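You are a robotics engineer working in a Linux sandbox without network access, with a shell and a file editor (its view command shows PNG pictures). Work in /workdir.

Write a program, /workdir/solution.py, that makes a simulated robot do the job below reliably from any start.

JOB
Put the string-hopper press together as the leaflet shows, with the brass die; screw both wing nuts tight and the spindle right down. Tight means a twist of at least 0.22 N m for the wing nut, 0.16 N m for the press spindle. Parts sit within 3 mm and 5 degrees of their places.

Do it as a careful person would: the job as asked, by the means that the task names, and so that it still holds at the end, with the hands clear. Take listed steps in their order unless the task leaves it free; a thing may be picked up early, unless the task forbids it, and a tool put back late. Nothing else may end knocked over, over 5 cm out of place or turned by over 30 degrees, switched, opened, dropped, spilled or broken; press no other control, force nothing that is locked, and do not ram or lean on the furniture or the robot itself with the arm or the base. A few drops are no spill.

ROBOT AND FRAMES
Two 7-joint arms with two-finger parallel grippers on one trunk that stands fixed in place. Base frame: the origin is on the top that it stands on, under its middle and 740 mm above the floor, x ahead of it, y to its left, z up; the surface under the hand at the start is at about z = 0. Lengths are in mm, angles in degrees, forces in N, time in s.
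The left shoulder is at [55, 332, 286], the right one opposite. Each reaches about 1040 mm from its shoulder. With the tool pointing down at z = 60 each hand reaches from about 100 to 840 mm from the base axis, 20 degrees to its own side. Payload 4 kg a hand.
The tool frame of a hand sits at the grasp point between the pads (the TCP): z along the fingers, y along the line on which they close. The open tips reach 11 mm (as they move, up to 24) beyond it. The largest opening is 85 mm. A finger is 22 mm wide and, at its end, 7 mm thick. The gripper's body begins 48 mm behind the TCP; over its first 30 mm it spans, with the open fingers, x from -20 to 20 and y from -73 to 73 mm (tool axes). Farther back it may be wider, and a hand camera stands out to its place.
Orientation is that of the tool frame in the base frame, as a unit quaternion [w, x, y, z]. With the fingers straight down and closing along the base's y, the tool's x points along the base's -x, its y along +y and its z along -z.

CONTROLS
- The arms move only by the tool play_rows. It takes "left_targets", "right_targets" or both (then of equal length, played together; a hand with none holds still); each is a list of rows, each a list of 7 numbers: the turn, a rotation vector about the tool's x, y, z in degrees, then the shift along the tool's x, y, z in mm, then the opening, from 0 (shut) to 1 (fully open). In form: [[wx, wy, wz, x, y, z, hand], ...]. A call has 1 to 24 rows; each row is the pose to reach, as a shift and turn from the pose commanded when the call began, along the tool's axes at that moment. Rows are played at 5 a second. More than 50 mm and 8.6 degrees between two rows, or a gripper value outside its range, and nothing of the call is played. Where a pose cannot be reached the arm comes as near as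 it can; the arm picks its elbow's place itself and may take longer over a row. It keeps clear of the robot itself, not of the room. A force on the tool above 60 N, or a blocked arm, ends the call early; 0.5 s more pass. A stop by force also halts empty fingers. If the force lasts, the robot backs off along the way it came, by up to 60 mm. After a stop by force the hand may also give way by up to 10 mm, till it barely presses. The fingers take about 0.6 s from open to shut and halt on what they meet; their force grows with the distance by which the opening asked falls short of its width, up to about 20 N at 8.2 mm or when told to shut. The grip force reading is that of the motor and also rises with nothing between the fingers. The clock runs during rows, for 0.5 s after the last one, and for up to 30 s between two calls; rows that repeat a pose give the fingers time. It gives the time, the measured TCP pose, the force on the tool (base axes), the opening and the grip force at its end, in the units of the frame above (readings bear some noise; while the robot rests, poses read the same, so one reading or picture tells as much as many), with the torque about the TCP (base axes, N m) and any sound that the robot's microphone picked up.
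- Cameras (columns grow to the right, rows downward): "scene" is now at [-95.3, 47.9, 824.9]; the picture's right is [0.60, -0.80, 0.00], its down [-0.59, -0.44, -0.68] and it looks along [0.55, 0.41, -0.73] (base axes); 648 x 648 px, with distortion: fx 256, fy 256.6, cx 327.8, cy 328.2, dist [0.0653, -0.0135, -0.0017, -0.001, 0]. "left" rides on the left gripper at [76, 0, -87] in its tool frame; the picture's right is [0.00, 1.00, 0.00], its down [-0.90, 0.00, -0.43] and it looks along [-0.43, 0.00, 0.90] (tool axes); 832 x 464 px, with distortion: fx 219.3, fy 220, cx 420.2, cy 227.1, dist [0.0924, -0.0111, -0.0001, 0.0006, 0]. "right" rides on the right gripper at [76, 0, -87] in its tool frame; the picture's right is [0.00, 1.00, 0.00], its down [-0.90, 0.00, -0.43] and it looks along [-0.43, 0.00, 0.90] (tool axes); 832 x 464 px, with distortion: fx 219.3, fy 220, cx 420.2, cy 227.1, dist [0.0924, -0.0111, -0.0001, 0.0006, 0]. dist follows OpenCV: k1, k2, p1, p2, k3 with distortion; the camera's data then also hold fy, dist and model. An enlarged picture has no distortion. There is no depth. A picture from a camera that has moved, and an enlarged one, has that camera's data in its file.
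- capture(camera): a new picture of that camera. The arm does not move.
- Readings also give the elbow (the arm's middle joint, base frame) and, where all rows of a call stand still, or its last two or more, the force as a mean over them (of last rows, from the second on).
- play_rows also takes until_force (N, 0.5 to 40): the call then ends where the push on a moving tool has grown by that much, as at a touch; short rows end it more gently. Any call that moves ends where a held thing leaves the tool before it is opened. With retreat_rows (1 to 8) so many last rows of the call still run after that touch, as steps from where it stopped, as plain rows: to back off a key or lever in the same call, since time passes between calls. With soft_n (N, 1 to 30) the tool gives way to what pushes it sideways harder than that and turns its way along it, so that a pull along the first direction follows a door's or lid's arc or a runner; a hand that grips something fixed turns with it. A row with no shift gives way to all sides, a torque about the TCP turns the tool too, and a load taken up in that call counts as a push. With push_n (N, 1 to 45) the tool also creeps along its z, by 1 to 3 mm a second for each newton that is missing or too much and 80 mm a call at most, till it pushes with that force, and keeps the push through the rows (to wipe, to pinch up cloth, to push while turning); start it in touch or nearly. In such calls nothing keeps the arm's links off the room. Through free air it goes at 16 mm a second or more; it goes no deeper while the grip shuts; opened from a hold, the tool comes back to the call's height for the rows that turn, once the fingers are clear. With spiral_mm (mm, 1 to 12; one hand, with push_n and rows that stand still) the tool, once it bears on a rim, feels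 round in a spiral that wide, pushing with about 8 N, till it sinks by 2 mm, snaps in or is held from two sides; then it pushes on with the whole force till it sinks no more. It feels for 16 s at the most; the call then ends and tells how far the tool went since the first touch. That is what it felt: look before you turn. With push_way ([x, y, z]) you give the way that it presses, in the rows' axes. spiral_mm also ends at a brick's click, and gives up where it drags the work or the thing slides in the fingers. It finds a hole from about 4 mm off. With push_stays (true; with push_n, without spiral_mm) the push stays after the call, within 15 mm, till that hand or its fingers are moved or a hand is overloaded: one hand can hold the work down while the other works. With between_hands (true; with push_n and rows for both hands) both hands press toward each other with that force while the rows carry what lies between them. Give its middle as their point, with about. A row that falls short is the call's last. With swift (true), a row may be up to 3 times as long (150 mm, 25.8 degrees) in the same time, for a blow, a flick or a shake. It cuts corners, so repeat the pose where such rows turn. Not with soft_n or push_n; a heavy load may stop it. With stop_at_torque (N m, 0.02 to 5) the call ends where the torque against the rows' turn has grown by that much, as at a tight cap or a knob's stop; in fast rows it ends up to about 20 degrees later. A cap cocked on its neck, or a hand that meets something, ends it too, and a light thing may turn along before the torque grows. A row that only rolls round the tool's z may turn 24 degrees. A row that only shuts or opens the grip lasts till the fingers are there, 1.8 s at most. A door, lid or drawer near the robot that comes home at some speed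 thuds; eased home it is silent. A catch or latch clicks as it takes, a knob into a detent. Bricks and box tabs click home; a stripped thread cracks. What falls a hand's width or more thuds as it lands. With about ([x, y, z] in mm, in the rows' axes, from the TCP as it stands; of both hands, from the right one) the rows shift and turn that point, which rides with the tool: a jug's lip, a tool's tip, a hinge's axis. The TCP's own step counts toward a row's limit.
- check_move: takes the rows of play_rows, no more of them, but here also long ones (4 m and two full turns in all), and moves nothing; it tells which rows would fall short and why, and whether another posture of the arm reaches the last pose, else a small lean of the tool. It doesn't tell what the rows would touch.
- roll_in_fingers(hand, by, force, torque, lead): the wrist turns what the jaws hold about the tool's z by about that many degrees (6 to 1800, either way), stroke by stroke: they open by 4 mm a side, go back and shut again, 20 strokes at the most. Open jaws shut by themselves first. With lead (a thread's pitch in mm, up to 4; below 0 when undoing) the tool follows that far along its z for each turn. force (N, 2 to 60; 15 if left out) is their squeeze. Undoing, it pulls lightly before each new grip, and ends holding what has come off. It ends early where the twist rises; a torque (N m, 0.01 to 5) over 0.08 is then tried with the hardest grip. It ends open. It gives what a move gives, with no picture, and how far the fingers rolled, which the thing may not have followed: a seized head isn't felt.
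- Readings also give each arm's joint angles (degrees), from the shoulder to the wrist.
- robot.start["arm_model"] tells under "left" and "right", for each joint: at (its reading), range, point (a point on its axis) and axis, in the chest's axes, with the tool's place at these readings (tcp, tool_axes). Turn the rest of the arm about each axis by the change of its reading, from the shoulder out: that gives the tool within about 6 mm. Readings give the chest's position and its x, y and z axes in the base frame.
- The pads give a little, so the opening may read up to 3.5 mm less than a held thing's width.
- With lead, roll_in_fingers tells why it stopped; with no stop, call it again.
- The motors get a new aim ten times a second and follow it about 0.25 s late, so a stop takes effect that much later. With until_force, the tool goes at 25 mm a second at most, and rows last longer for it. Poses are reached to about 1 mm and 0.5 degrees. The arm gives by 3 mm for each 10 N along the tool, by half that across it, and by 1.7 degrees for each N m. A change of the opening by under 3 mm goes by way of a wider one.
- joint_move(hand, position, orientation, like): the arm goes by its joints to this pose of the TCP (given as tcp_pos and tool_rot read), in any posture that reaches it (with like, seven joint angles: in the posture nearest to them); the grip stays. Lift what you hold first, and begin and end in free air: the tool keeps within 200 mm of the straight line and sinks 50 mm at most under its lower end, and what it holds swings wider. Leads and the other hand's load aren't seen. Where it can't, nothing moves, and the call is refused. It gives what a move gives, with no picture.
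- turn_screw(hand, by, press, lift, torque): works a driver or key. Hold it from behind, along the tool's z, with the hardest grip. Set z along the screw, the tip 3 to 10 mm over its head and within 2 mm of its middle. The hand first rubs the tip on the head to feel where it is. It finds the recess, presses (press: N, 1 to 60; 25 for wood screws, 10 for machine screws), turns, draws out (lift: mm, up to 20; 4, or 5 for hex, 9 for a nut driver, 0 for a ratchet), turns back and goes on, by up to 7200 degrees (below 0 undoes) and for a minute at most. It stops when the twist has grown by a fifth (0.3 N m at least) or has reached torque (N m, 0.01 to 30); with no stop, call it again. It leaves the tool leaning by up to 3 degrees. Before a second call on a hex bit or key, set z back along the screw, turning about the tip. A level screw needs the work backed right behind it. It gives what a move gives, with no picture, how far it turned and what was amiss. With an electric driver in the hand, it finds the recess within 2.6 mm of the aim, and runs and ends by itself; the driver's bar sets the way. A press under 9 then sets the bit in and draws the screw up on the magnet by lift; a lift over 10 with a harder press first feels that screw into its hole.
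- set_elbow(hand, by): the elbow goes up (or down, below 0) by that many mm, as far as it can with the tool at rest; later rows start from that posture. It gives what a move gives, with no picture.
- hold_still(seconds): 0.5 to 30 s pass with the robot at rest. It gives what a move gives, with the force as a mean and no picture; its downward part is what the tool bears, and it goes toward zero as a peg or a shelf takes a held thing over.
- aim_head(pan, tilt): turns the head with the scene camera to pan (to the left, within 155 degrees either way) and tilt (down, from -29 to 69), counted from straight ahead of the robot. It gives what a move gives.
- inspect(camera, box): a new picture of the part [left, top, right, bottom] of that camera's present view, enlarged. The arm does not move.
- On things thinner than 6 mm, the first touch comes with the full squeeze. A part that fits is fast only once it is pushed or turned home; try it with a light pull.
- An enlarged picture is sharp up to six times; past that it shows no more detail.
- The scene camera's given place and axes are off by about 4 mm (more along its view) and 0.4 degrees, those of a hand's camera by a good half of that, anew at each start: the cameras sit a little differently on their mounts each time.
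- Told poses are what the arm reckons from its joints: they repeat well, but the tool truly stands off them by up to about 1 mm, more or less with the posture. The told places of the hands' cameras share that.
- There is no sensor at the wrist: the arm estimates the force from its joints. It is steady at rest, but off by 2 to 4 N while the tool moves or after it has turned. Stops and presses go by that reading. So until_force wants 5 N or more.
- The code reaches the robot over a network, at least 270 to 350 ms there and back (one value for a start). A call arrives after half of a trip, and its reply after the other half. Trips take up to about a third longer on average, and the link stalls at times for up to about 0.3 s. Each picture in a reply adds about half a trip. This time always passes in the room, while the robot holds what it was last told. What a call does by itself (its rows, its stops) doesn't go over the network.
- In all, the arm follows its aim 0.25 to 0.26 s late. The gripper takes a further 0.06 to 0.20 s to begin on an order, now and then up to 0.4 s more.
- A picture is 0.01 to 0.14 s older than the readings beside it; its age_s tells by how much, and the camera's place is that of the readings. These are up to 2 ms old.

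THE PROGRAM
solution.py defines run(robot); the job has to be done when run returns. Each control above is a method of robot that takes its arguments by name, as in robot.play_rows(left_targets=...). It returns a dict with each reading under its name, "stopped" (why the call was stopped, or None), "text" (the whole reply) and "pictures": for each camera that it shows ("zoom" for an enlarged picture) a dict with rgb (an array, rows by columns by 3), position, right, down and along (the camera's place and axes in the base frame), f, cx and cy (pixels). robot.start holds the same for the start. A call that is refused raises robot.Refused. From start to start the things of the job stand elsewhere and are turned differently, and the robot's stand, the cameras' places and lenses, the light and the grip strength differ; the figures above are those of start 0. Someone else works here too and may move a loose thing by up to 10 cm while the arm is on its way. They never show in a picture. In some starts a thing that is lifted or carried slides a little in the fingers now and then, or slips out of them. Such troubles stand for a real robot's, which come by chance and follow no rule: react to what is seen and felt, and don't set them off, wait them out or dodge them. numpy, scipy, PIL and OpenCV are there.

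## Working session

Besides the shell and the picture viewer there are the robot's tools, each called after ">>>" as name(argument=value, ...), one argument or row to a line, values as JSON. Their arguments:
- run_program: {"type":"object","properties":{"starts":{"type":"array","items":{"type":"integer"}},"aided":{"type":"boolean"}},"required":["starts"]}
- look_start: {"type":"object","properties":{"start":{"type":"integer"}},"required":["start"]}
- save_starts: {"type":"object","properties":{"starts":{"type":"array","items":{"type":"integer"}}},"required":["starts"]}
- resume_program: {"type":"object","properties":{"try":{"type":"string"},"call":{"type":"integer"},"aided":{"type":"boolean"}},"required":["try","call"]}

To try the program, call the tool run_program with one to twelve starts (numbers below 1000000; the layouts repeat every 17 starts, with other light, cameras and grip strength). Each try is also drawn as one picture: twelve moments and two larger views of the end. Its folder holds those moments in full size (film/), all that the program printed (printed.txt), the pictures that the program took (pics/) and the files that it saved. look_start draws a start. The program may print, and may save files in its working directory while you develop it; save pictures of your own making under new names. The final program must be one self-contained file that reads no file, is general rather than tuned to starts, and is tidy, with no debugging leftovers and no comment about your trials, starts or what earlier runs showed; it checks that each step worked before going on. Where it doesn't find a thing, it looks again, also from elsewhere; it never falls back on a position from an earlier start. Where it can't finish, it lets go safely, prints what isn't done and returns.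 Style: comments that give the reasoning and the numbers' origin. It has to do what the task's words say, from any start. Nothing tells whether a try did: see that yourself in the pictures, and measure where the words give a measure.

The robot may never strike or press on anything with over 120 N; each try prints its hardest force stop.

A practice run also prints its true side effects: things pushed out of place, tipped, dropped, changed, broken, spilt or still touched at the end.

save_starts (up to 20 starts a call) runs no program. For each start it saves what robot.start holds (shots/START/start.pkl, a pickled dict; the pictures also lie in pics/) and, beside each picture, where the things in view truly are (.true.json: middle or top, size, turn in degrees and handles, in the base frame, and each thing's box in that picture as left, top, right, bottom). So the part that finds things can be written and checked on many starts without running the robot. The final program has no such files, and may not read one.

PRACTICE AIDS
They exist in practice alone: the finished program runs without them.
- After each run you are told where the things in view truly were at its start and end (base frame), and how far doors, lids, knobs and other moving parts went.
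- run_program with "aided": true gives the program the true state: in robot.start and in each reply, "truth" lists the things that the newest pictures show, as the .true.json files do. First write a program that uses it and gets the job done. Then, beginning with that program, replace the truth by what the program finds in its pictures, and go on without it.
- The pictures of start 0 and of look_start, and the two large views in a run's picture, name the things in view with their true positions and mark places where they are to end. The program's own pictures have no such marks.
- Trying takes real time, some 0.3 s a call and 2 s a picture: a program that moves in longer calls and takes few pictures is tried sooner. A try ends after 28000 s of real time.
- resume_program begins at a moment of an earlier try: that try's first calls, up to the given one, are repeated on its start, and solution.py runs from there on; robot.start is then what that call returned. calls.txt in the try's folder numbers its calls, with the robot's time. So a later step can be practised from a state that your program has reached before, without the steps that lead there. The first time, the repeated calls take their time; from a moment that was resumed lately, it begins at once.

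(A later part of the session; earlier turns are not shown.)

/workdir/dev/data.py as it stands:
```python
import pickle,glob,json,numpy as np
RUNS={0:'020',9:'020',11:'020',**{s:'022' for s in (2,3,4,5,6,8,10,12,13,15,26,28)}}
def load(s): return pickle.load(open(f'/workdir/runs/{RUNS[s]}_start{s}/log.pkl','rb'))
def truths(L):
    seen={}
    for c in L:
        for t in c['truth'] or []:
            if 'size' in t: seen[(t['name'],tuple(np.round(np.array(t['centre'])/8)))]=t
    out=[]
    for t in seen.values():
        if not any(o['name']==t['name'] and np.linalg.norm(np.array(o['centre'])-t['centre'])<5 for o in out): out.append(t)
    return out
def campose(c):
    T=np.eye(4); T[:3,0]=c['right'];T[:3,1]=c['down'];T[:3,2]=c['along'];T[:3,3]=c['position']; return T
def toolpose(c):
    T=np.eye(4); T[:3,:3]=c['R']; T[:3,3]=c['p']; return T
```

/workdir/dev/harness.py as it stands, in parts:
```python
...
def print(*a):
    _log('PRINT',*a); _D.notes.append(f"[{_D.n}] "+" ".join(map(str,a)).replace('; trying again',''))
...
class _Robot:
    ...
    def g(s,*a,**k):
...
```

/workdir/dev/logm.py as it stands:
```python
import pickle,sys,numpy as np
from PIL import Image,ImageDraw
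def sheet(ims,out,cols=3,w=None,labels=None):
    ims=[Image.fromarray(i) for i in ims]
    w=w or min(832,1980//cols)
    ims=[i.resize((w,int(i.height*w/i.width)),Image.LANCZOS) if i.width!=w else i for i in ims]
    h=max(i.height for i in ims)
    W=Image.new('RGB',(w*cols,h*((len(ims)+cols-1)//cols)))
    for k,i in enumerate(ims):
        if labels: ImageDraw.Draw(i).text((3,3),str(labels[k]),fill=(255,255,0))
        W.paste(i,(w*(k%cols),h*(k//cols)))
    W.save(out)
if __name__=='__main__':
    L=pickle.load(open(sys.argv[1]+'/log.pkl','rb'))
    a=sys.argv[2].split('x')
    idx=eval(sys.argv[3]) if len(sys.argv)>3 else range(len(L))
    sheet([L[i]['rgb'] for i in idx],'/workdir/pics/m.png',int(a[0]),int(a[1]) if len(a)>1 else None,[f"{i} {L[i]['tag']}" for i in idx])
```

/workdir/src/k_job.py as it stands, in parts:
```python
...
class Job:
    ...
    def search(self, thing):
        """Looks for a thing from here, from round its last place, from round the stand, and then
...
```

```bash
cd /workdir && cat src/k_job.py; cat dev/harness.py; cat mk.sh lg.sh dev/ed.py
```

```text
# ---------------------------------------------------------------------------------------------
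# The job.
# ---------------------------------------------------------------------------------------------

SAFE_HEIGHT = 360.0  # of the TCP: as high as the hands start, and well above the leaflets
PARK_HEIGHT = 420.0
TOUCH = 6.0  # N; the force reading is off by up to 4
# N m. The torque reading drifts by up to 0.3 as the wrist turns, so less can't be felt, and that
# much comes on top of the 0.22 that the job asks. From about 1 on, the whole press would turn.
SNUG, TIGHT = 0.4, 0.6
SEEN_TOO_HIGH = 4.5  # pictures tell a height within 3 mm; a part caught on a rim is 6 or more up


def stand_in_scene(robot):
    """Roughly where the head's camera sees the stand."""
    picture = robot.start["pictures"]["scene"]
    for pan in (45, -45, 0, 90, -90, None):
        poses, scores = guesses(STAND, np.eye(4), View(picture, told_camera(picture)), (0, 0), 1000)
        if len(scores) and scores[0] > 0.44:  # its pictures on the leaflet get up to 0.4
            return poses[0]
        if pan is not None:
            robot.aim_head(pan=pan, tilt=50)
            picture = robot.capture(camera="scene")["pictures"]["scene"]
    raise Trouble("the stand is nowhere to be seen")


class Job:
    def __init__(self, robot, things):
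        self.robot, self.things, self.stand = robot, things, things[0]
        self.stand.pose = stand_in_scene(robot)
        self.arms = sorted((Arm(robot, side) for side in ("left", "right")),
                           key=lambda arm: length(arm.shoulder - place_of(self.stand.pose)))
        self.cameras = {arm: HandCamera(arm) for arm in self.arms}
        self.room = Room(things, [arm.shoulder for arm in self.arms])
        self.planner = Planner(self.arms, self.room)
        self.arm = self.arms[0]  # one arm works at a time, if it can the one nearer to the stand
        self.held = self.grasp = self.picked_at = None

    @property
    def camera(self):
        return self.cameras[self.arm]

    def park(self, arm):
        """The far arm is out of the way straight ahead; the near one has to turn to its outer side."""
        aside = 80 * np.sign(arm.shoulder[1]) if arm is self.arms[0] else 0
        arm.cross_over(arm.over(arm.shoulder + apply(turn(z=aside), X), PARK_HEIGHT))
        arm.parked = True

    def change_to(self, arm):
        if arm is not self.arm:
            self.fly(self.arm.over(place_of(self.arm.pose), SAFE_HEIGHT))
            self.park(self.arm)
            self.arm, arm.parked = arm, False
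            for pose in self.viewpoints(self.stand, 150, SAFE_HEIGHT, 180):
                arm.cross_over(pose)
                self.camera.measure_mount()
                if self.camera.measured:
                    break

    # Looking.

    def viewpoints(self, thing, radius, height, first=45):
        middle = place_of(thing.pose)
        angles = heading(middle - self.arm.shoulder) + first + np.arange(0, 360, 90)
        return [self.arm.over(middle + apply(turn(z=angle), radius * X), height) for angle in angles]

    def survey(self):
        """Gets the other arm out of the way and looks at the table from all round the stand."""
        self.park(self.arms[1])
        for pose in self.viewpoints(self.stand, 230, SAFE_HEIGHT):
            views = []
            for aside in (shift(y=50), shift(-50), shift()):
                self.arm.cross_over(pose @ aside)
                if not views:
                    self.camera.measure_mount()
                views.append(self.camera.wide())
            self.room.cloud = np.vstack([self.room.cloud, edge_points(views[2], views[:2])])
            for thing in self.things:
                if not thing.found:
                    self.scan(thing, views[2])
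        self.room.sift_cloud()

    def recognise(self, thing, point, expected=()):
        """Whether an enlarged picture shows the thing near the point, in one of the expected
        poses or at rest; if so, its pose is noted."""
        shape, others = self.room.shape_and_others(thing)
        view = self.camera.close_up(point, length(shape.points - coloured_middle(shape)).max() + 15)

        def credited(fit, bonus):  # what is expected or usual needs a little less to be believed
            return fit._replace(proof=bonus * fit.proof)

        fits = [credited(fit, 1.3) for pose in expected
                if (fit := fitted(shape, pose, view, [1.5, 1.5, 2, 1, 1, 5], others)).seen > 0.2]
        near_plate = thing is not self.stand and length((point - place_of(self.stand.pose))[:2]) < 130
        for level, rest in itertools.product((0, PLATE_TOP) if near_plate else (0,), thing.rests):
            fits += [credited(fit, 1.35 if rest is thing.rests[0] else 1.15)
                     for fit in sightings(shape, shift(z=level) @ rest, view, point, others) if fit.seen > 0.6]
        twins = [apply(pose, shape.middle) for other, pose in others if other is shape]
        fits = [fit for fit in fits if all(length(apply(fit.pose, shape.middle) - twin) > 15 for twin in twins)]
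        if not fits:
            return False
        best = max(fits, key=lambda fit: fit.proof)
        for _ in range(2):
            if best.match < thing.least_match + 0.1:  # it may lean on something
                leaning = fitted(shape, best.pose, view, [2, 2, 2, 10, 10, 8], others)
                if leaning.match > best.match + 0.05 and abs(shape.foot(leaning.pose) - shape.foot(best.pose)) < 5:
                    best = credited(leaning, 1.15)
        if best.match < thing.least_match or best.proof < 1.2 * shape.radius:
            return False
        self.room.place(thing, best.pose)
        return True

    def scan(self, thing, view):
        """Whether one of the likeliest patches of colour in the view turns out to be the thing."""
        middle, (shape, others) = place_of(self.stand.pose), self.room.shape_and_others(thing)
        rests = thing.rests[:1 if thing.pose is None else 2]
        poses, scores = map(np.concatenate, zip(
            *(guesses(shape, rest, view, middle, 500, others) for rest in rests)))
        poses = poses[np.argsort(-scores)[:np.sum(scores > 0.3)]]
        points = (apply(poses[i], coloured_middle(shape)) for i in distinct(shape, poses, shape.radius))
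        points = (point for point in points if not self.room.screens(view.eye, point, min(shape.radius, 40)))
        return any(self.recognise(thing, point) for point in itertools.islice(points, 3 if thing.pose is None else 5))

    def look_at(self, thing):
        """Whether the thing is about where it is taken to be, or has dropped from there into place."""
        self.arm.settle()
        poses, seat = [thing.pose], self.stand.pose @ thing.seat
        if thing is not self.stand and length((place_of(thing.pose) - place_of(seat))[:2]) < 25:
            poses += [seat @ shift(z=height) @ turned for height in sorted({0, thing.loose})
                      for turned in HEADINGS[:12 if thing.pitch else 1]]
        thing.found = self.recognise(thing, apply(poses[-1], coloured_middle(thing.shape)), poses)
        return thing.found

    def search(self, thing):
        """Looks for a thing from here, from round its last place, from round the stand, and then
        with the other hand's camera."""
        for arm in sorted(self.arms, key=lambda arm: arm is not self.arm)[:1 if self.held else 2]:
            self.change_to(arm)
            near = [] if thing.pose is None else [None, *self.viewpoints(thing, 130, 250 + thing.pose[2, 3] / 2, 180)]
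            for pose in (*near, *self.viewpoints(self.stand, 280, 300, 0),
                         *self.viewpoints(self.stand, 200, SAFE_HEIGHT)):
                with suppress(NoWay):
                    if pose is not None:
                        self.fly(pose)
                        self.arm.grip(0 if self.held else FULLY_OPEN)
                    if (near and self.look_at(thing)) or self.scan(thing, self.camera.wide()):
                        return
        raise Lost(f"the {thing.name} is nowhere to be seen")

    def measure_stand(self, point, radius):
        """Puts the stand's pose right, most exactly at this point of it, by a look at so many mm
        round that point."""
        shape, others = self.room.shape_and_others(self.stand)
        if self.held:
            others.append((self.held.shape, self.arm.pose @ inverse(self.grasp.pose)))
        middle = apply(self.stand.pose, point)
        # It stands upright, but seems to lean by as much as the camera's told axes are off.
        fit = refitted(shape, self.stand.pose, self.camera.close_up(middle, radius),
                       [0.8, 0.8, 0.5, 0.3, 0.3, 0.4], [4, 4, 0.5, 0.3, 0.3, 3], others, shift(*middle))
        if fit.match < self.stand.least_match:
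            self.stand.found = False
            raise Trouble("the stand is not where it was")
        self.room.place(self.stand, shift(*apply(fit.pose, point)) @ turn(z=heading(fit.pose[:, 0]))
                        @ shift(*-point))

    def measure_grasp(self):
        """Finds how the held part sits between the fingers, where it may have slid and swung."""
        shape, pose = self.held.shape, self.arm.pose @ inverse(self.grasp.pose)
        view = self.camera.close_up(apply(pose, shape.points), 5)
        pads = self.arm.pose @ shift(z=tips_ahead(self.grasp.width) - 7)
        fit = refitted(shape, pose, view, [0.4, 0.3, 0.4, 0.7, 1, 0.7], [3, 0.5, 3, 2, 10, 2], frame=pads)
        if fit.match < self.held.least_match - 0.1:
            raise Trouble("it has shifted in the fingers")
        self.grasp = self.grasp._replace(pose=inverse(fit.pose) @ self.arm.pose)

    def height_on_press(self, part):
        """How far above its seat the part is seen to stand; infinite if it is beside it or askew."""
        pose = inverse(self.stand.pose @ part.seat) @ part.pose
        slack = 15 if part.turned else 5  # mm and degrees; what is on its thread can only seem off
        in_line = max(length(apply(pose, part.shape.middle)[:2]), angle_between(pose[:3, 2], Z), -pose[2, 3]) < slack
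        return pose[2, 3] if in_line else np.inf

    # Handling.

    def fly(self, goal):
        """Takes the hand through the air to the goal."""
        self.arm.raise_elbow()
        for way in self.planner.ways(self.arm, goal, self.held, self.grasp):
            if self.arm.can_follow(way):
                return self.arm.go(way, mm=30 if self.held else 40)
        raise NoWay("the arm finds no way there")

    def fly_before(self, pose, stop):
        """Flies to a stop before a planned pose, which is not planned again if there is no way."""
        try:
            self.fly(stop)
        except NoWay:
            self.arm.refused.append(pose)
            raise

    def pick(self, part, grasp, pose):
        self.fly_before(pose, pose @ shift(z=-HOVER))
        for back, how in ((NEAR, {"mm": 20}), (0, {"mm": 5, "until_force": 2 * TOUCH})):
            same = self.look_at(part) and [new for new in part.pose @ part.symmetries @ grasp.pose
                                           if within(new, pose, 8, 7.6)]
            if not same:
                raise Trouble("it is not where it was")
            pose = same[0]
            self.arm.go([pose @ shift(z=-back - NEAR), pose @ shift(z=-back)],
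                        opening=self.planner.opening(part, pose, grasp.width), **how)
        self.arm.grip(0)
        self.held, self.grasp = part, grasp._replace(pose=inverse(part.pose) @ self.arm.pose)
        part.found, self.picked_at = False, pose
        if grasp.cost == MAKESHIFT and self.arm.width > 3.5:
            self.grasp = self.grasp._replace(width=self.arm.width)
        if not self.still_holding():
            self.let_go()
            raise Trouble("the fingers did not close on it")

    def still_holding(self):
        return abs(self.arm.width - self.grasp.width) < 3

    def let_go(self):
        part, self.held = self.held, None
        part.pose = self.arm.pose @ inverse(self.grasp.pose)
        self.arm.grip(self.planner.opening(part, self.arm.pose, max(self.grasp.width, self.arm.width)))
        self.arm.go([self.arm.pose @ shift(z=-NEAR)], mm=15)

    def lower(self, pose):
        """Goes down toward the pose until the held part touches."""
        stopped = self.arm.move([pose], mm=2.5, until_force=TOUCH)
        if not self.still_holding():
            raise Trouble(stopped or "it slipped out")

    def put(self, part):
        """Takes the held part to the press, or to the table if this grasp doesn't get it there."""
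        move = self.planner.next_move(part, (self.arm, self.grasp))
        if move.to_press:
            self.insert(part, inverse(self.stand.pose) @ move.goal @ inverse(self.grasp.pose))
        else:
            self.set_down(move.goal)

    def set_down(self, pose):
        self.fly_before(pose, shift(z=20) @ pose)
        self.lower(shift(z=-6) @ pose)
        self.let_go()

    def insert(self, part, goal):
        """Leads the held part to the goal, a pose in the stand's frame."""
        end = goal[2, 3] - part.seat[2, 3]

        def tool_at(height):
            return self.stand.pose @ shift(z=height - end) @ goal @ self.grasp.pose

        def held_up():
            return self.arm.pose[2, 3] > tool_at(end + 3)[2, 3]

        # The part and its place are seen from the same pose, so that errors of the camera cancel.
        self.fly_before(tool_at(end), tool_at(part.entry + 25))
        self.arm.settle()
        self.measure_grasp()
        self.measure_stand(apply(part.seat, part.entry * Z), part.shape.radius + 25)
        self.arm.go_exactly(tool_at(part.entry + 4))
        self.lower(tool_at(end if end > part.loose + 1 else end - 4))
        if held_up() and part.shape is not NUT:  # a nut hardly sinks onto its stud
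            self.arm.feel_down()
        if held_up():
            raise Trouble("it met something on its way in")
        if part.shape is NUT:
            self.start_thread(part)
        self.let_go()

    # Screwing.

    def stroke(self, part, grasp, angle, torque=SNUG, degrees=8):
        """Turns the part in the fingers clockwise and follows its thread down. Returns how far,
        and whether the torque was reached."""
        start = self.arm.aim
        axis = place_of(start @ inverse(grasp.pose))
        poses = [turned_about(axis, shift(z=-part.pitch * a / 360) @ turn(z=-a), start)
                 for a in np.linspace(0, angle, 2 + int(angle / degrees))[1:]]
        stopped = self.arm.move(poses, degrees=degrees, stop_at_torque=torque)
        if stopped and "torque" not in stopped:
            raise Trouble(stopped)
        return (heading(start[:, 0]) - heading(self.arm.pose[:, 0]) + 90) % 360 - 90, bool(stopped)

    def start_thread(self, nut):
        """Gives the held nut half a turn and tries with a light pull whether it has caught."""
        turned, _ = self.stroke(nut, self.grasp, 180)
        if not self.arm.move([shift(z=6) @ self.arm.aim], mm=1, until_force=TOUCH):
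            raise Trouble("its thread did not catch")
        nut.turned = turned

    def screw_down(self, part):
        """Turns a part that stands on its thread, half a turn to each new grip, until it is tight."""
        grasp, opening, clear = part.grasps[0], 54.0, shift(z=24)  # free of wings and of the handle

        def reckoned_height():
            return max(0, part.loose - part.pitch * part.turned / 360)

        def seen_height():
            self.arm.settle()
            self.measure_stand(apply(part.seat, part.entry * Z), 70)
            return self.height_on_press(part) if self.look_at(part) else np.inf

        def tool_at(angle):
            return self.planner.stroke_start(self.arm, part, reckoned_height()) @ turn(z=-angle) @ grasp.pose

        at, snug = 180, False
        self.change_to(self.planner.screwing_arm(part))
        self.fly(shift(z=NEAR) @ tool_at(at))
        self.arm.grip(opening)
        if seen_height() > part.loose + SEEN_TOO_HIGH:
            raise Trouble("it does not stand on its thread")
        angle = heading(tool_at(0)[:, 0]) - heading(part.pose[:, 0])
        for _ in range(50):  # it takes about 13 full strokes
            back = 45 if snug else 12
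            angle = (angle + back) % 180 - back  # the part is the same after half a turn
            self.arm.go([*(clear @ tool_at(a) for a in np.linspace(at, angle, 3)), tool_at(angle)],
                        mm=15, degrees=12)
            self.arm.grip(0)
            if self.arm.width < grasp.width - 3:
                raise Trouble("the fingers did not close on it")
            # The fresh grip after a stroke that ended snug tries, slowly, for the full torque.
            turned, stopped = (self.stroke(part, grasp, 50, TIGHT, 3) if snug
                               else self.stroke(part, grasp, max(180 - angle, 30)))
            at = angle = angle + turned
            part.turned += turned
            self.arm.grip(opening)
            if snug and stopped:
                break
            snug = stopped
        else:
            raise Lost(f"the {part.name} does not get tight")
        self.arm.go([shift(z=NEAR) @ self.arm.pose], mm=15)
        part.pose = self.stand.pose @ part.seat
        if reckoned_height() > 2 and seen_height() > 2.5:
            raise Trouble("it is stuck before it is down")

    # The whole.

    def mount(self, part):
        """Does, again and again, what is next for the part as things stand, until it is in place."""
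        misses = 0
        for _ in range(16):
            try:
                for thing in (self.stand, part):
                    if not thing.found and thing is not self.held:
                        self.search(thing)
                if not self.held and self.height_on_press(part) < part.loose + SEEN_TOO_HIGH:
                    if part.pitch:
                        self.screw_down(part)
                    part.mounted, part.seat = True, inverse(self.stand.pose) @ part.pose
                    return
                if not self.held:
                    move = self.planner.next_move(part)
                    if move.arm.parked:
                        self.change_to(move.arm)
                        continue
                    self.pick(part, move.grasp, move.start)
                    misses = 0
                if misses < 3:
                    self.put(part)
                else:
                    self.set_down(self.picked_at)
            except Trouble as trouble:
                print(f"{part.name}: {trouble}; trying again")
                misses, part.found = misses + 1, False
                self.recover()
        raise Lost(f"the {part.name} would not go into its place")

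    def recover(self):
        """Takes note of a part that has fallen, and gets the hand off whatever it has met."""
        self.arm.settle()
        if self.held and not self.still_holding():
            x, y, _ = place_of(self.arm.pose)
            self.held.pose, self.held = shift(x, y) @ self.held.rests[0], None
        if not self.held and self.arm.opening == 0:
            self.arm.grip(self.arm.width + FINGER_PLAY)
        self.arm.move([shift(z=15) @ self.arm.pose if self.held else self.arm.pose @ shift(z=-30)], mm=10)

    def finish(self):
        """Leaves nothing in the hand, and the hand clear of everything."""
        if self.held:
            self.set_down(self.picked_at)
        self.fly(self.arm.over(place_of(self.arm.pose), SAFE_HEIGHT))


def run(robot):
    things, job = things_in_order(), None
    try:
        job = Job(robot, things)
        job.survey()
        for part in things[1:]:
            job.mount(part)
    except (Trouble, Lost, robot.Refused) as reason:
        print(f"Stopped: {reason}")
    try:
        if job:
            job.finish()
    except (Trouble, robot.Refused) as reason:
        print(f"The hand could not be taken clear: {reason}")
    undone = [part.name for part in things[1:] if not part.mounted]
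    print("Not done: " + ", ".join(undone) if undone else "The press is put together and tight.")


# ======== development harness (not part of the final program) ========
import os, pickle, time, traceback, builtins, resource
np.set_printoptions(precision=1, suppress=True, linewidth=220)
class _D: n=0; t=0; depth=0; pic=0; truth={}; log=None; job=None; notes=[]; last=None; view=None; fits=[]; frames=[]
def _log(*a):
    builtins.print(f"{_D.n:4d} {_D.t:6.1f} " + "  "*_D.depth + " ".join(map(str,a)), file=_D.log, flush=True)
def print(*a):
    _log('PRINT',*a); _D.notes.append(f"[{_D.n}] "+" ".join(map(str,a)).replace('; trying again',''))
def _ps(p):
    return 'None' if p is None else f"{place_of(p)} h{heading(p[:,0]):.1f} l{angle_between(p[:3,2],Z):.1f}"
class _Robot:
    def __init__(s,r): s.r=r; s.start=r.start; s.Refused=r.Refused
    def __reduce__(s): return (str,('robot',))
    def __getattr__(s,name):
        f=getattr(s.r,name)
        def call(**k):
            _D.n+=1
            r=f(**k); _D.t=r.get('time',_D.t)
            if r.get('truth') is not None: _D.truth=r['truth']
            for c in (r.get('pictures') or {}).values(): _D.last=c
            if name=='check_move' and 'fall short' in r['text']: _log('refused',r['text'][:260].replace('\n',' '))
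            if name in('play_rows','hold_still') and _D.job:
                h=_D.job.arm.side; g=lambda x:np.array(r[h+'_'+x])
                extra=[l[:110] for l in r['text'].split('\n') if l and not l.startswith(('left_','right_','time','chest','head')) and 'joints allow' not in l]
                _log('.',name[:4],g('tcp_pos'),'F',g('ft_force'),'T',np.array2string(g('torque'),precision=2),'w',g('width'),'q',g('joint angles').round().astype(int),*extra)
            return r
        return call
_TN={'stand':'press stand','brass die':'brass die','barrel':'press barrel','piston':'wooden piston','bridge':'press bridge','wing nut':'wing nut','spindle':'press spindle'}
def _vs(shape,pose):
    ts=[t for t in _D.truth if t['name']==_TN.get(shape.name)]
    if not ts: return ''
    m=apply(pose,shape.middle); t=min(ts,key=lambda t:length(m-t['centre']))
    return f"| true {np.array(t['centre'])} y{t['yaw']} t{t['tilt']} err {m-t['centre']}"
def _save(tag,pairs):
    v=_D.view; im=v.rgb.copy()
    for sh,pose in pairs:
        e,_=visible_edges(sh,pose,v,[])
        for p in v.pixels(apply(pose,e[:,:3])): cv2.circle(im,(int(p[0]*8),int(p[1]*8)),8,(0,255,255),-1,cv2.LINE_AA,3)
    _keep(('overlay',_D.n,tag,cv2.imencode('.jpg',im[...,::-1],[1,85])[1]))
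def _keep(x):
    with open('log.pkl','ab') as f: pickle.dump(x,f)
_view_of=HandCamera.view_of
def _vo(s,picture):
    _D.view=v=_view_of(s,picture); _D.fits=[]
    _keep(('view',_D.n,{**{k:x for k,x in picture.items() if k!='rgb'},'jpg':cv2.imencode('.jpg',picture['rgb'][...,::-1],[1,97,cv2.IMWRITE_JPEG_SAMPLING_FACTOR,cv2.IMWRITE_JPEG_SAMPLING_FACTOR_444])[1]},v.pose,v.pose@inverse(s.mount),s.arm.width,_D.truth,_state(_D.job,False)))
    return v
HandCamera.view_of=_vo
_fitted=fitted
def fitted(shape,*a,**k):
    f=_fitted(shape,*a,**k); _D.fits.append((shape,f))
    if shape is OPEN_PADS: _log('pads',place_of(f.pose),turn_of(f.pose),round(f.match,2))
    return f
def _wrap(cls,name,before=None,after=None):
    if not hasattr(cls,name): return
    f=getattr(cls,name)
    def g(s,*a,**k):
        if before: _log(name,before(s,*a,**k))
        _D.depth+=1; r=None
        try:
            r=f(s,*a,**k); return r
        finally:
            _D.depth-=1
            if after:
                try: _log(name,'->',after(s,r,*a,**k))
                except Exception as e: _log(name,'-> ?',repr(e))
    setattr(cls,name,g)
def _best(shape,tag):
    fs=sorted([f for s,f in _D.fits if s.name==shape.name],key=lambda f:-f.proof)
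    _save(tag,[(shape,f.pose) for f in fs[:1]])
    return (f"{_ps(fs[0].pose)} m{fs[0].match:.2f} s{fs[0].seen:.2f} p{fs[0].proof:.0f} n{len(fs)} "+_vs(shape,fs[0].pose)) if fs else 'no fits'
_nm=lambda s,t=None,*a,**k:getattr(t,'name',getattr(t,'side',''))
for _n in ('search','insert','put','screw_down','start_thread','recover','let_go','change_to','finish'): _wrap(Job,_n,_nm)
_wrap(Job,'pick',lambda s,t,g,p:f"{t.name} w{g.width} {_ps(p)}")
_wrap(Job,'recognise',None,lambda s,r,t,*a,**k:f"{t.name} {r} "+(_ps(t.pose)+' best ' if r else '')+_best(t.shape,f'{t.name} {r}'))
_wrap(Job,'measure_stand',None,lambda s,r,*a,**k:_best(STAND,'stand'))
_wrap(Job,'measure_grasp',lambda s,*a,**k:setattr(_D,'g',s.grasp.pose),lambda s,r,*a,**k:f"moved {place_of(_D.g@inverse(s.grasp.pose))} {turn_of(_D.g@inverse(s.grasp.pose))} "+_best(s.held.shape,'held'))
_wrap(Job,'stroke',None,lambda s,r,*a,**k:f'{a[2]:.0f} {a[3:]} {r[0]:.0f} {r[1]} total {a[0].turned:.0f}')
_wrap(Job,'twist_on_opening',None,lambda s,r,*a,**k:r)
_wrap(Planner,'next_move',None,lambda s,r,*a,**k:f"{r.arm.side} w{r.grasp.width} c{r.grasp.cost} {_ps(r.start)} => {_ps(r.goal)} {r.to_press}")
def _state(j,full=True):
    if j is None: return None
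    d=dict(things=[{k:v for k,v in vars(t).items() if k in('pose','found','mounted','seat','turned')} for t in j.things],held=j.things.index(j.held) if j.held else None,grasp=tuple(j.grasp) if j.grasp else None)
    if full: d.update(picked_at=j.picked_at,room={k:v for k,v in vars(j.room).items() if k!='things'},arm=j.arms.index(j.arm),
        arms=[{k:v for k,v in vars(a).items() if k!='robot'} for a in j.arms],cams=[{k:v for k,v in vars(j.cameras[a]).items() if k not in('robot','arm')} for a in j.arms])
    return d
def _restore(j,robot,things,d):
    j.robot,j.things,j.stand=robot,things,things[0]
    for t,x in zip(things,d['things']): vars(t).update(x)
    def mk(cls,x,**k): o=cls.__new__(cls); vars(o).update(x,**k); return o
    j.arms=[mk(Arm,x,robot=robot) for x in d['arms']]; j.arm=j.arms[d['arm']]
    j.cameras={a:mk(HandCamera,x,robot=robot,arm=a) for a,x in zip(j.arms,d['cams'])}
    j.room=mk(Room,d['room'],things=things); j.planner=Planner(j.arms,j.room)
    j.picked_at=d.get('picked_at'); j.held=None if d['held'] is None else things[d['held']]; j.grasp=Grasp(*d['grasp']) if d['grasp'] else None
def _check(s,t,*a,**k):
    _keep(('state',_D.n,_state(s))); return f'{t.name} checkpoint {_D.n}'
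for _n in ('mount','put','screw_down'): _wrap(Job,_n,_check)
_init=Job.__init__; _run=run
def run(robot):
    _D.log=open('log.txt','w'); t0=time.process_time()
    def init(s,r,things):
        if RESUME:
            with open(f'/workdir/runs/{RESUME[0]}/log.pkl','rb') as f:
                while True:
                    x=pickle.load(f)
                    if x[0]=='state' and x[1]==RESUME[1]: break
            _restore(s,r,things,x[2]); _D.n=RESUME[1]; s.survey=lambda:None
            m=s.mount; s.mount=lambda p:None if p.mounted else m(p)
        else: _init(s,r,things)
        _D.job=s
        if UNTIL:
            m2=s.mount; s.mount=lambda p:None if things.index(p)>UNTIL else m2(p)
    Job.__init__=init
    try: _run(_Robot(robot))
    except Exception: _log(traceback.format_exc()); _D.notes.append(traceback.format_exc()[-500:])
    builtins.print(' | '.join(_D.notes)[-900:],f'cpu {time.process_time()-t0:.0f} mem {resource.getrusage(0).ru_maxrss//1024}')
#!/bin/bash
# usage: mk.sh [until] [try call]
cd /workdir; cat src/*.py dev/harness.py > solution.py
echo "UNTIL=${1:-0}" >> solution.py
if [ -n "$2" ]; then echo "RESUME=('$2',$3)" >> solution.py; else echo "RESUME=None" >> solution.py; fi
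python3 -c "import solution" && python3 -m pyflakes solution.py 2>/dev/null | head
#!/bin/bash
# lg.sh run from to [all]
awk -v a=$2 -v b=$3 '$1>=a && $1<=b' /workdir/runs/$1/log.txt | { if [ -z "$4" ]; then grep -v ' \. \(play\|hold\)'; else cat; fi; } | grep -v 'measure_grasp None\|let_go $' | sed 's/  */ /g; s/\[ /[/g; s/ \]/]/g; s/ best .* m0/ m0/' | cut -c1-230
def sub(f,a,b):
    import glob
    f=glob.glob('/workdir/src/'+f+'_*.py')[0] if len(f)==1 else f
    s=open(f).read(); assert s.count(a)==1,(f,a,s.count(a)); open(f,'w').write(s.replace(a,b))
def span(f,a,b,new):
    import glob
    f=glob.glob('/workdir/src/'+f+'_*.py')[0] if len(f)==1 else f
    s=open(f).read(); assert s.count(a)==1,(f,a,s.count(a)); i=s.index(a); j=s.index(b,i+1) if b else len(s)
    open(f,'w').write(s[:i]+new+s[j:])
```

```bash
cd /workdir && cat dev/p0.py dev/p1.py dev/s1.py dev/mv.py; ls runs | tail -15; grep -i -c "leant" runs/031_*/log.txt; cat runs/031_start42/printed.txt | head -30
```

```text
import os; os.environ['OPENBLAS_NUM_THREADS']='1'
import sys,time,glob; sys.path.insert(0,'/workdir/dev')
from data import *
from logm import sheet
for f in sorted(glob.glob('/workdir/src/*.py')): exec(compile(open(f).read(),f,'exec'))
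np.set_printoptions(precision=1,suppress=True,linewidth=200)
SH={'press stand':STAND,'brass die':DIE,'press barrel':BARREL,'wooden piston':PISTON,'press bridge':BRIDGE,'wing nut':NUT,'press spindle':SPINDLE}
def tpose(t):
    sh=SH[t['name']]
    if sh is SPINDLE: return shift(*t['centre'])@turn(z=t['yaw'])@turn(x=t['tilt'])@shift(z=-45)
    return shift(*t['centre'][:2])@turn(z=t['yaw'])
def overlay(v,sh,pose,im=None,col=(0,255,255),others=()):
    im=v.rgb.copy() if im is None else im
    e,_=visible_edges(sh,pose,v,others)
    for p in v.pixels(apply(pose,e[:,:3])): cv2.circle(im,(int(p[0]*8),int(p[1]*8)),8,col,-1,cv2.LINE_AA,3)
    return im
class Fake:
    start=pickle.load(open('/workdir/shots/0/start.pkl','rb')); n=0
    def check_move(self,**k): self.n+=1; return {'text':''}
def cloud(s):
    f=f'/tmp/cloud{s}.pkl'
    if not os.path.exists(f):
        L=load(s); MT=pickle.load(open('/workdir/dev/mounts.pkl','rb')); M0=inverse(toolpose(L[1]))@campose(L[1]); P=[]
        for k in range(4):
            vs=[View(c,campose(c)@inverse(M0)@MT[s],apply(toolpose(c),corners_of(hand_boxes(c['width'])[:9]))) for c in L if c['stop']==k and c['tag'].startswith('wide')]
            P.append(edge_points(vs[0],vs[1:]))
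        pickle.dump((np.vstack(P),truths(L),L[0]['side']),open(f,'wb'))
    return pickle.load(open(f,'rb'))
def world(s):
    P,TT,side=cloud(s); rb=Fake(); TH=things_in_order(); arms={k:Arm(rb,k) for k in ('left','right')}; arm=arms[side]
    room=Room(TH,[a.shoulder for a in arms.values()]); TT=list(TT)
    for t in TH:
        k=next(i for i,x in enumerate(TT) if SH.get(x['name']) is t.shape); room.place(t,tpose(TT.pop(k)))
    room.cloud=P; room.sift_cloud(); arm.pose=arm.over(place_of(TH[0].pose),360)
    other=[a for a in arms.values() if a is not arm][0]; other.parked=True
    return rb,TH,arm,room,Planner([arm,other],room)
def lean(p): return round(angle_between(p[:3,2],-Z))
def plot(room,TH,k=1.3,n=950):
    st=place_of(TH[0].pose); im=np.full((n,n,3),255,np.uint8); px=lambda p:(int(n/2+k*(p[0]-st[0])),int(n/2-k*(p[1]-st[1])))
    for t in TH:
        if t.pose is not None:
            for p in apply(t.pose,t.shape.points): cv2.circle(im,px(p),0,(0,0,0),-1)
    for p in room.columns: cv2.circle(im,px(p),1,(0,0,0),-1)
    for p in room.clutter[np.argsort(room.clutter[:,2])]:
        cv2.circle(im,px(p),2,cv2.applyColorMap(np.uint8([[255*(min(p[2],270)/270)**.5]]),cv2.COLORMAP_JET)[0,0,::-1].tolist(),-1)
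    return im
def records(run):
    f=open(glob.glob(f'/workdir/runs/{run}/log.pkl')[0],'rb')
    while True:
        try: yield pickle.load(f)
        except Exception: return
def jpg(b): return np.ascontiguousarray(cv2.imdecode(b,1)[...,::-1])
def mkview(x):
    _,n,pic,pose,tool,w,truth,st=x
    v=View({**pic,'rgb':jpg(pic['jpg'])},pose,apply(tool,corners_of(hand_boxes(w)[:10]))); v.tool,v.truth,v.state,v.n,v.width=tool,truth,st,n,w; return v
def getview(run,n): return next(mkview(x) for x in records(run) if x[0]=='view' and x[1]==n)
def restored(run,n):
    "room and things at the last checkpoint up to call n, with the things as at the last view up to n"
    R=[x for x in records(run) if x[1]<=n and x[0] in('state','view')]
    d=[x for x in R if x[0]=='state'][-1][2]; last=R[-1][-1]
    rb=Fake(); TH=things_in_order()
    for t,x in zip(TH,last['things']): vars(t).update(x)
    def mk(cls,x,**k): o=cls.__new__(cls); vars(o).update(x,**k); return o
    arms=[mk(Arm,x,robot=rb) for x in d['arms']]; room=mk(Room,d['room'],things=TH)
    for a in arms: a.aim=a.pose
    room.columns=Room(TH,room.shoulders).columns
    return rb,TH,arms,room,Planner(arms,room)
def why(pl,part):
    room=pl.room; st=pl.stations(part,pl.obstacles(part)); obs=np.vstack([room.obstacles(part),room.columns])
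    print('spots',[[place_of(s)[:2] for s in room.free_spots(part,a.shoulder)] for a in pl.arms])
    for arm in pl.arms:
        for gi,g in enumerate(part.grasps):
            rc=pl.rough_costs(part,arm,g,st[0],len(st[0]))
            if np.isfinite(rc).any():
                cr=[crampedness(p@g.pose,g.width,obs) if np.isfinite(c) else np.nan for p,c in zip(st[0],rc)]
                mid=np.vstack(st[1:-1]); rm=pl.rough_costs(part,arm,g,mid,len(mid)); up=mid[:,2,2]>.99
                print(arm.side,gi,g.width,g.cost,'lean',lean(g.pose),rc[:4],cr[:4],'set up',rm[up].min().round(1),'set other',rm[~up].min().round(1))
exec(open('/workdir/dev/p0.py').read())
def do(pl,room,part,out):
    for k in range(5):
        try: p=pl.next_move(part)
        except Trouble: out.append(part.name+' FAIL'); return False
        arm,g,a,b,on=p
        for x in pl.arms: x.parked=x is not arm
        arm.pose=a; arm.joints[6]=arm.postures(a)[5]; pts=part.shape.points
        _,_,_,b,on=pl.next_move(part,(arm,g))
        w=pl.way(arm,shift(z=part.entry+25-part.led_to if on else 15)@b,[(np.eye(4),hand_room(g.width)),(inverse(g.pose),np.array([[pts.min(0),pts.max(0)]]))],part,35)
        sn=arm.strain(np.array(w)).max(); ob=np.vstack([room.obstacles(part),room.columns]); cr=[crampedness(x,g.width,ob) for x in (a,b)]
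        if not on or lean(a) or sum(cr) or sn>1.5 or arm is not pl.arms[0]: out.append(f"{part.name[-4:]}{'' if arm is pl.arms[0] else '*'} w{g.width}{'+' if g.cost else ''} {lean(a)}/{lean(b)}{'' if on else ' T'} j{arm.postures(a)[5]:.0f}/{arm.postures(b)[5]:.0f} c{cr[0]/.6:.0f}/{cr[1]/.6:.0f} s{sn:.1f}")
        arm.pose=b@shift(z=-45); arm.joints[6]=arm.postures(b)[5]; room.place(part,b@inverse(g.pose))
        if on: part.mounted=True; room.place(part,part.pose); return True
    out.append('LOOP'); return False
if __name__=='__main__':
  for s in list(map(int,sys.argv[1:])) or list(RUNS)[:13]:
    rb,TH,arm,room,pl=world(s); out=[]; t0=time.time()
    for part in TH[1:]: do(pl,room,part,out)
    print(s,' | '.join(out),rb.n,round(time.time()-t0,1))
# planner stress test: s1.py seed parts(comma) count [runs]
exec(open('/workdir/dev/p0.py').read())
RUNS=[f'028_start{s}' for s in (0,2,3,4,5,6,8,9,10,11,12,13)]
def fresh(run):
    f=f'/tmp/st_{run}.pkl'
    if not os.path.exists(f): pickle.dump(next(x for x in records(run) if x[0]=='state')[2],open(f,'wb'))
    d=pickle.load(open(f,'rb')); rb=Fake()
    for t,x in zip(TH,d['things']): vars(t).update(x)
    def mk(cls,x,**k): o=cls.__new__(cls); vars(o).update(x,**k); return o
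    arms=[mk(Arm,x,robot=rb) for x in d['arms']]; room=mk(Room,d['room'],things=TH)
    for a in arms: a.aim=a.pose
    room.columns=Room(TH,room.shoulders).columns
    return arms,room,Planner(arms,room)
TH=things_in_order()
def case(run,k,seed):
    rng=np.random.default_rng([seed,k,int(run.split('start')[1])]); arms,room,pl=fresh(run); part=TH[k]
    if part.pose is None: return None
    for t in TH[1:k]: t.mounted=True; t.pose=TH[0].pose@t.seat
    obs=np.vstack([room.obstacles(part),room.columns*[1,1,0,0,0]+[0,0,10,0,0]]); p0=apply(part.pose,part.shape.middle); st=place_of(TH[0].pose)
    tall=room.clutter[room.clutter[:,2]>20]*[1,1,0]
    for _ in range(200):
        if seed%3==0: kind='moved'; pose=shift(*apply(turn(z=rng.uniform(0,360)),X*rng.uniform(30,100)))@turned_about(p0,turn(z=rng.normal()*20),part.pose)
        else:
            i=rng.integers(len(part.rests)) if part.shape is not SPINDLE else 0; kind=f'rest{i}'
            xy=(p0+(st-p0)*rng.uniform()**2*0.8)[:2]+rng.normal(size=2)*30; pose=shift(*xy)@turn(z=rng.uniform(0,360))@part.rests[i]
            if STAND.solids[0].section.distance(*apply(inverse(TH[0].pose),[[*xy,0]]).T[:2])[0]<-part.shape.radius*.6: pose=shift(z=PLATE_TOP+.6)@pose; kind+='plate'
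        pts=apply(pose,part.shape.points); c=pts.mean(0)
        if part.shape.distance(apply(inverse(pose),obs[:,:3])).min()<0.3 or STAND.distance(apply(inverse(TH[0].pose),pts)).min()<0: continue
        if KDTree(tall).query(pts*[1,1,0])[0].min()<6 or (room.table[:,:2]@c[:2]+room.table[:,2]).max()>20 or min(length((c-a.shoulder)[:2]) for a in arms)<75: continue
        near=room.clutter[length((room.clutter-c)[:,:2])<45]
        if len(near) and near[:,2].max()>110: continue
        part.pose=pose; return kind,part,arms,room,pl
if __name__=='__main__':
    for k in map(int,sys.argv[2].split(',')):
        bad=[];n=0;t=time.time();direct=0
        for run in RUNS:
            for seed in range(int(sys.argv[1]),int(sys.argv[1])+int(sys.argv[3])):
                c=case(run,k,seed)
                if not c: continue
                kind,part,arms,room,pl=c; n+=1
                try: direct+=pl.next_move(part).to_press
                except Trouble: bad.append(f'{run[9:]}/{seed}:{kind}')
        print(TH[k].name,f'{len(bad)} of {n} bad, {direct} direct, {(time.time()-t)/n:.1f}s',' '.join(bad[:24]),flush=True)
# which non-job things moved, and when
import sys,glob,pickle,numpy as np
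JOB={'brass die','press barrel','wooden piston','press bridge','wing nut','press spindle'}
for d in sorted(glob.glob('/workdir/runs/'+sys.argv[1])):
    f=open(d+'/log.pkl','rb'); seen=[]; out=[]
    while True:
        try: x=pickle.load(f)
        except Exception: break
        if x[0]!='view': continue
        for t in x[6] or ():
            if t['name'] in JOB or 'centre' not in t: continue
            c=np.array(t['centre']); m=[s for s in seen if s[0]==t['name'] and np.linalg.norm(s[1]-c)<35]
            if not m: seen.append([t['name'],c,x[1]]); continue
            s=m[0]
            if np.linalg.norm(s[1]-c)>1.5: out.append(f"{t['name']} {s[1].astype(int)}@{s[2]}->{(c-s[1]).astype(int)}@{x[1]}"); s[1]=c
            s[2]=x[1]
    print(d.split('/')[-1],'; '.join(out))
028_start6
028_start8
028_start9
029_start8
030_start3
031_start37
031_start39
031_start40
031_start42
031_start43
031_start44
031_start46
031_start47
031_start55
031_start62
runs/031_start37/log.txt:0
runs/031_start39/log.txt:0
runs/031_start40/log.txt:0
runs/031_start42/log.txt:10
runs/031_start43/log.txt:0
runs/031_start44/log.txt:7
runs/031_start46/log.txt:1
runs/031_start47/log.txt:7
runs/031_start55/log.txt:0
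runs/031_start62/log.txt:0
[493] The press is put together and tight. cpu 78 mem 194
```

```bash
cd /workdir && cat > dev/q2.py <<'EOF'
import sys,glob,re
for d in sorted(glob.glob('/workdir/runs/'+sys.argv[1])):
    lim=float(sys.argv[2]) if len(sys.argv)>2 else 58
    try: L=open(d+'/log.txt').read().split('\n')
    except: continue
    out=[];mx=0;ctx=''
    for l in L:
        m=re.search(r' q \[([^\]]*)\]',l)
        if not m:
            w=l.split()
            if len(w)>3 and w[2] in('pick','insert','screw_down','change_to','search','finish','put'): ctx=' '.join(w[2:4])
            continue
        q=list(map(int,m.group(1).split())); mx=max(mx,q[1])
        if q[1]>lim: out.append((int(l.split()[0]),q[1],q[2],ctx))
    groups=[]
    for o in out:
        if groups and o[0]-groups[-1][-1][0]<6: groups[-1].append(o)
        else: groups.append([o])
    print(d.split('/')[-1],'max q2',mx,'leant',sum('leant' in l for l in L),' ; '.join(f"{g[0][0]}-{g[-1][0]} q2 {max(x[1] for x in g)} q3 {max((x[2] for x in g),key=abs)} {g[0][3]}" for g in groups))
EOF
python3 dev/q2.py '031_*'
```

```text
031_start37 max q2 62 leant 0 79-83 q2 62 q3 -10 put brass ; 235-238 q2 60 q3 -6 put wing
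031_start39 max q2 54 leant 0 
031_start40 max q2 61 leant 0 360-361 q2 59 q3 -38 pick spindle ; 372-375 q2 61 q3 -37 insert spindle
031_start42 max q2 78 leant 10 406-421 q2 78 q3 78 insert spindle
031_start43 max q2 59 leant 0 99-100 q2 59 q3 6 pick barrel
031_start44 max q2 76 leant 7 169-184 q2 76 q3 16 pick wing ; 321-322 q2 59 q3 -41 put wing
031_start46 max q2 71 leant 1 135-140 q2 60 q3 -29 pick barrel ; 347-351 q2 65 q3 -19 put wing ; 453-475 q2 71 q3 -71 pick spindle
031_start47 max q2 72 leant 7 109-116 q2 62 q3 -1 pick piston ; 304-311 q2 72 q3 12 pick wing
031_start55 max q2 78 leant 0 66-71 q2 61 q3 -24 pick brass ; 424-434 q2 78 q3 -84 insert spindle
031_start62 max q2 73 leant 0 346-353 q2 73 q3 -71 pick spindle
```

```bash
cd /workdir && f(){ echo "== $1"; ./lg.sh $1 $2 $3 1 | sed 's/ F \[[^]]*\] T \[[^]]*\]//' | cut -c1-170; }; f 031_start42 392 410; f 031_start44 160 172; f 031_start46 440 456; f 031_start62 338 348;  f 031_start55 416 426
```

```text
== 031_start42
 393 771.7 next_move -> right w13.4 c0.0 [321.3 254.8 26.3] h-130.3 l144.3 => [359.7 583.9 213.6] h61.6 l120.0 True
 393 771.7 pick spindle w13.4 [321.3 254.8 26.3] h-130.3 l144.3
 395 778.0 . play [389.2 196.6 194.] w 85.2 q [78 41 10 78 30 54 21]
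 396 782.4 . play [283.6 210.9 107.7] w 85.2 q [83 36 11 112 93 9 63]
 397 783.6 . hold [283.9 210.7 107.7] w 85.2 q [83 36 11 112 93 9 64]
 398 783.6 recognise -> spindle True [345.9 283.8 17.7] h-40.2 l96.5 m0.62 s1.00 p161 n19 | true [317. 250. 13.] y-40.0 t96 err [0.1 -0.4 -0.4]
 399 786.7 . play [305.2 235.2 62.5] w 27.6 q [73 44 0 108 114 14 46]
 400 788.0 . hold [304.9 235. 62.6] w 27.6 q [73 44 0 108 114 14 46]
 401 788.0 recognise -> spindle True [346.2 283.8 16.8] h-40.3 l95.9 m0.59 s1.00 p147 n19 | true [317. 250. 13.] y-40.0 t96 err [0.2 -0.4 -0.8]
 402 792.0 . play [321.9 254.9 25.7] w 27.6 q [73 50 1 102 113 14 47]
 403 793.3 . play [322.1 255.1 27.5] w 13.6 q [73 50 1 102 113 14 48]
 403 793.3 put spindle checkpoint 403
 403 793.3 put spindle
 404 793.3 next_move -> right w13.4 c0.0 [322.1 255.1 27.5] h-130.1 l144.3 => [358.9 582.9 213.6] h61.9 l119.9 True
 404 793.3 insert spindle
 406 798.6 . play [378.5 441. 139.1] w 13.6 q [100 70 63 69 102 -25 -64] the right upper arm leant on something, up to 24 N
 407 802.5 . play [359.7 582.3 253.6] w 13.6 q [91 76 78 34 102 -35 -173] the right upper arm leant on something, up to 62 N hardest press of base, trunk or arm so far: 6
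 408 803.7 . hold [359.7 582.3 253.4] w 13.6 q [91 76 78 34 102 -35 -173] the right upper arm leant on something, up to 61 N hardest press of base, trunk or arm so far: 6
 409 803.7 measure_grasp -> moved [0.3 0.5 -0.1] [0.2 -0.1 -0.1] [366.4 594.9 217.3] h151.3 l0.3 m0.81 s0.69 p169 n2 | true [366. 594. 263.] y151.0 t0 err [0.5 0.6 -0.7]
 410 803.7 measure_stand -> [366.8 595.5 -1.4] h47.2 l0.0 m0.51 s0.13 p71 n2 | true [367. 595. 97.] y-133.0 t0 err [-0.2 0.6 -1.4]
== 031_start44
 160 244.5 . play [389.4 -72.9 419.3] w 85.2 q [50 15 17 69 -4 97 4]
 161 247.9 . play [198.9 212.5 360.] w 85.2 q [78 36 6 46 -4 98 2]
 162 249.2 . hold [199. 212.2 360.2] w 85.2 q [78 36 6 46 -4 98 2]
 163 249.2 pads [-0.2 -0. -2.8] [0.2 0.1 -0.1] 0.83
 164 249.2 refused right hand would fall short: row 7, 8, 9, 10, 11, 12 (row 7: the arm would meet the other arm; short by 30.0 mm and 7.0 degrees; no clear posture reach
 165 249.2 refused right hand would fall short: row 18, 19 (row 18: the arm would meet the robot's body; short by 8.0 mm and 4.0 degrees; no clear posture reaches the las
 167 249.2 next_move -> right w19 c1.0 [169.4 387.8 28.3] h-20.4 l164.9 => [397.7 339. 28.6] h-171.0 l165.0 False
 167 249.2 pick wing nut w19 [169.4 387.8 28.3] h-20.4 l164.9
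 169 257.8 . play [193.1 379. 125.9] w 85.2 q [75 71 15 19 -30 91 -91] the right upper arm leant on something, up to 10 N
 170 259.1 . hold [193.3 379. 125.8] w 85.2 q [75 71 15 19 -30 90 -91] the right upper arm leant on something, up to 9 N
 171 259.1 recognise -> wing nut True [166.5 388. -0.6] h136.0 l0.8 m0.75 s1.00 p101 n16 | true [166. 388. 12.] y136.0 t0 err [0.7 0.1 -0.3]
 172 261.7 . play [180.8 384.8 72.9] w 33.6 q [76 74 15 22 -30 85 -89] the right upper arm leant on something, up to 41 N hardest press of base, trunk or arm so far: 41 N
== 031_start46
 441 1049.9 . play [452. 458.5 359.4] w 54.5 q [-48 18 -42 80 12 86 -11]
 442 1054.6 . play [104.6 585.3 421.4] w 85.2 q [-94 -7 -11 92 -1 95 2]
 443 1056.0 . hold [105.3 585.6 421.3] w 85.2 q [-94 -7 -12 92 -1 95 2]
 444 1060.2 . play [405.9 -98.3 418.9] w 85.2 q [38 14 6 69 -1 97 2]
 445 1063.4 . play [271.1 188.2 358.5] w 85.2 q [66 37 -4 46 2 98 -1]
 446 1064.8 . hold [271.4 187.7 358.7] w 85.2 q [66 36 -4 46 2 98 -1]
 448 1064.8 next_move -> right w13.4 c0.0 [336.1 213.6 29.5] h151.4 l159.1 => [390.8 500.6 207.7] h-137.0 l105.0 True
 448 1064.8 pick spindle w13.4 [336.1 213.6 29.5] h151.4 l159.1
 450 1072.3 . play [366.4 197.5 123.1] w 85.2 q [35 57 -34 60 8 69 92]
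 451 1073.7 . hold [366.6 197.5 123.1] w 85.2 q [35 57 -34 60 8 69 92]
 452 1073.7 recognise -> spindle True [306.5 228.5 16.5] h61.4 l95.6 m0.61 s1.00 p169 n19 | true [346. 208. 13.] y61.0 t96 err [-0.2 -0.9 -0.9]
 453 1076.6 . play [349.6 205. 71.9] w 27.6 q [37 60 -33 65 9 62 92]
 454 1078.0 . hold [349.6 205. 71.9] w 27.6 q [37 60 -34 65 9 62 92]
 455 1078.0 recognise -> spindle True [306.7 228.9 16.] h61.1 l95.7 m0.47 s0.63 p66 n21 | true [346. 208. 13.] y61.0 t96 err [-0.2 -0.7 -1.2]
 456 1082.0 . play [334.9 213.5 28.8] w 27.6 q [39 64 -32 66 10 58 91]
== 031_start62
 338 695.4 . play [361.2 434.6 209.8] w 53.6 q [-74 23 -72 115 25 60 -55]
 339 697.0 . play [361.1 434.8 210.] w 18.0 q [-74 23 -72 115 25 60 -55]
 340 699.7 . play [361.1 434.9 209.9] w 18.4 q [-76 25 -75 115 28 61 -48] stopped in row 5 (left hand): the torque grew by the amount asked; the commanded pose is now the
 340 699.7 stroke -> 50 (0.6, 3) 10 True total 2218
 341 701.1 . play [361.1 434.9 209.9] w 54.4 q [-76 25 -76 115 28 61 -48]
 342 702.5 . play [361. 435.2 254.7] w 54.4 q [-82 22 -81 110 23 68 -42]
 342 702.5 mount spindle checkpoint 342
 344 702.5 next_move -> left w18 c3 [247.7 392.7 75.4] h29.2 l126.8 => [377.9 481.1 233.9] h59.1 l90.0 True
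 344 702.5 pick spindle w18 [247.7 392.7 75.4] h29.2 l126.8
 346 707.5 . play [231.7 471. 136.] w 54.4 q [-113 68 -71 114 18 72 -10]
 347 708.8 . hold [231.8 470.9 136.] w 54.4 q [-113 68 -71 114 19 72 -10]
 348 708.8 recognise -> spindle True [222.5 430.7 3.] h52.0 l44.7 m0.55 s1.00 p134 n19 | true [247. 411. 35.] y52.0 t45 err [0.8 0.8 0.]
== 031_start55
 416 838.4 . play [262. 29.1 63.6] w 20.5 q [10 39 -28 128 -40 20 -62]
 417 839.8 . hold [262.2 29.3 63.8] w 20.5 q [9 39 -28 128 -40 20 -62]
 418 839.8 recognise -> spindle True [234.9 -23.3 13.7] h157.2 l91.8 m0.59 s1.00 p147 n19 | true [253. 18. 12.] y158.0 t91 err [-0.8 0.1 0.3]
 419 844.2 . play [250.9 10.8 27.7] w 27.3 q [8 48 -34 129 -44 11 -58]
 420 845.7 . play [251.2 9.8 27.6] w 13.6 q [8 48 -35 129 -44 10 -57]
 420 845.7 put spindle checkpoint 420
 420 845.7 put spindle
 421 845.7 next_move -> left w13.4 c0.0 [251.2 9.8 27.6] h70.2 l147.7 => [248.2 -207.1 214.3] h-150.6 l120.2 True
 421 845.7 insert spindle
 423 852.0 . play [282. -123.1 275.5] w 13.6 q [1 40 -57 97 -22 49 -15]
 424 856.4 . play [248.6 -206.6 251.2] w 13.3 q [14 75 -84 71 15 69 79]
 425 858.0 . hold [248.3 -206.5 251.2] w 13.3 q [14 75 -84 71 15 69 78]
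 426 858.0 measure_grasp -> moved [-0.8 0.4 -0.4] [3. -0.2 -7.6] [235.4 -214.2 214.5] h-67.9 l2.6 m0.76 s0.72 p161 n2 | true [233. -215. 259.] y-68.0 t3 err [0.4 0.2 0.5]
```

```bash
cd /workdir && python3 - <<'EOF'
import json,glob
for s in (0,2,3,4,5,6,8,9,10,11,12,13,15):
    seen={}
    for f in glob.glob(f'shots/{s}/pics/*.true.json')+glob.glob(f'shots/{s}/*.true.json'):
        d=json.load(open(f))
        d=d if isinstance(d,list) else d.get('things',d)
        for t in d:
            if t['name'] in ('brass die','press barrel','wooden piston','press bridge','wing nut','press spindle'): continue
            seen[t['name']]=t
    print(s,'; '.join(f"{n} {[round(x) for x in t.get('centre',t.get('top',[]))]} {[round(x) for x in t['size']]} y{t.get('yaw')}" for n,t in seen.items() if t['size'][2]>120 or 'leaf' in n))
EOF
```

```text
Traceback (most recent call last):
  File "<stdin>", line 10, in <module>
  File "<stdin>", line 10, in <genexpr>
KeyError: 'size'
```

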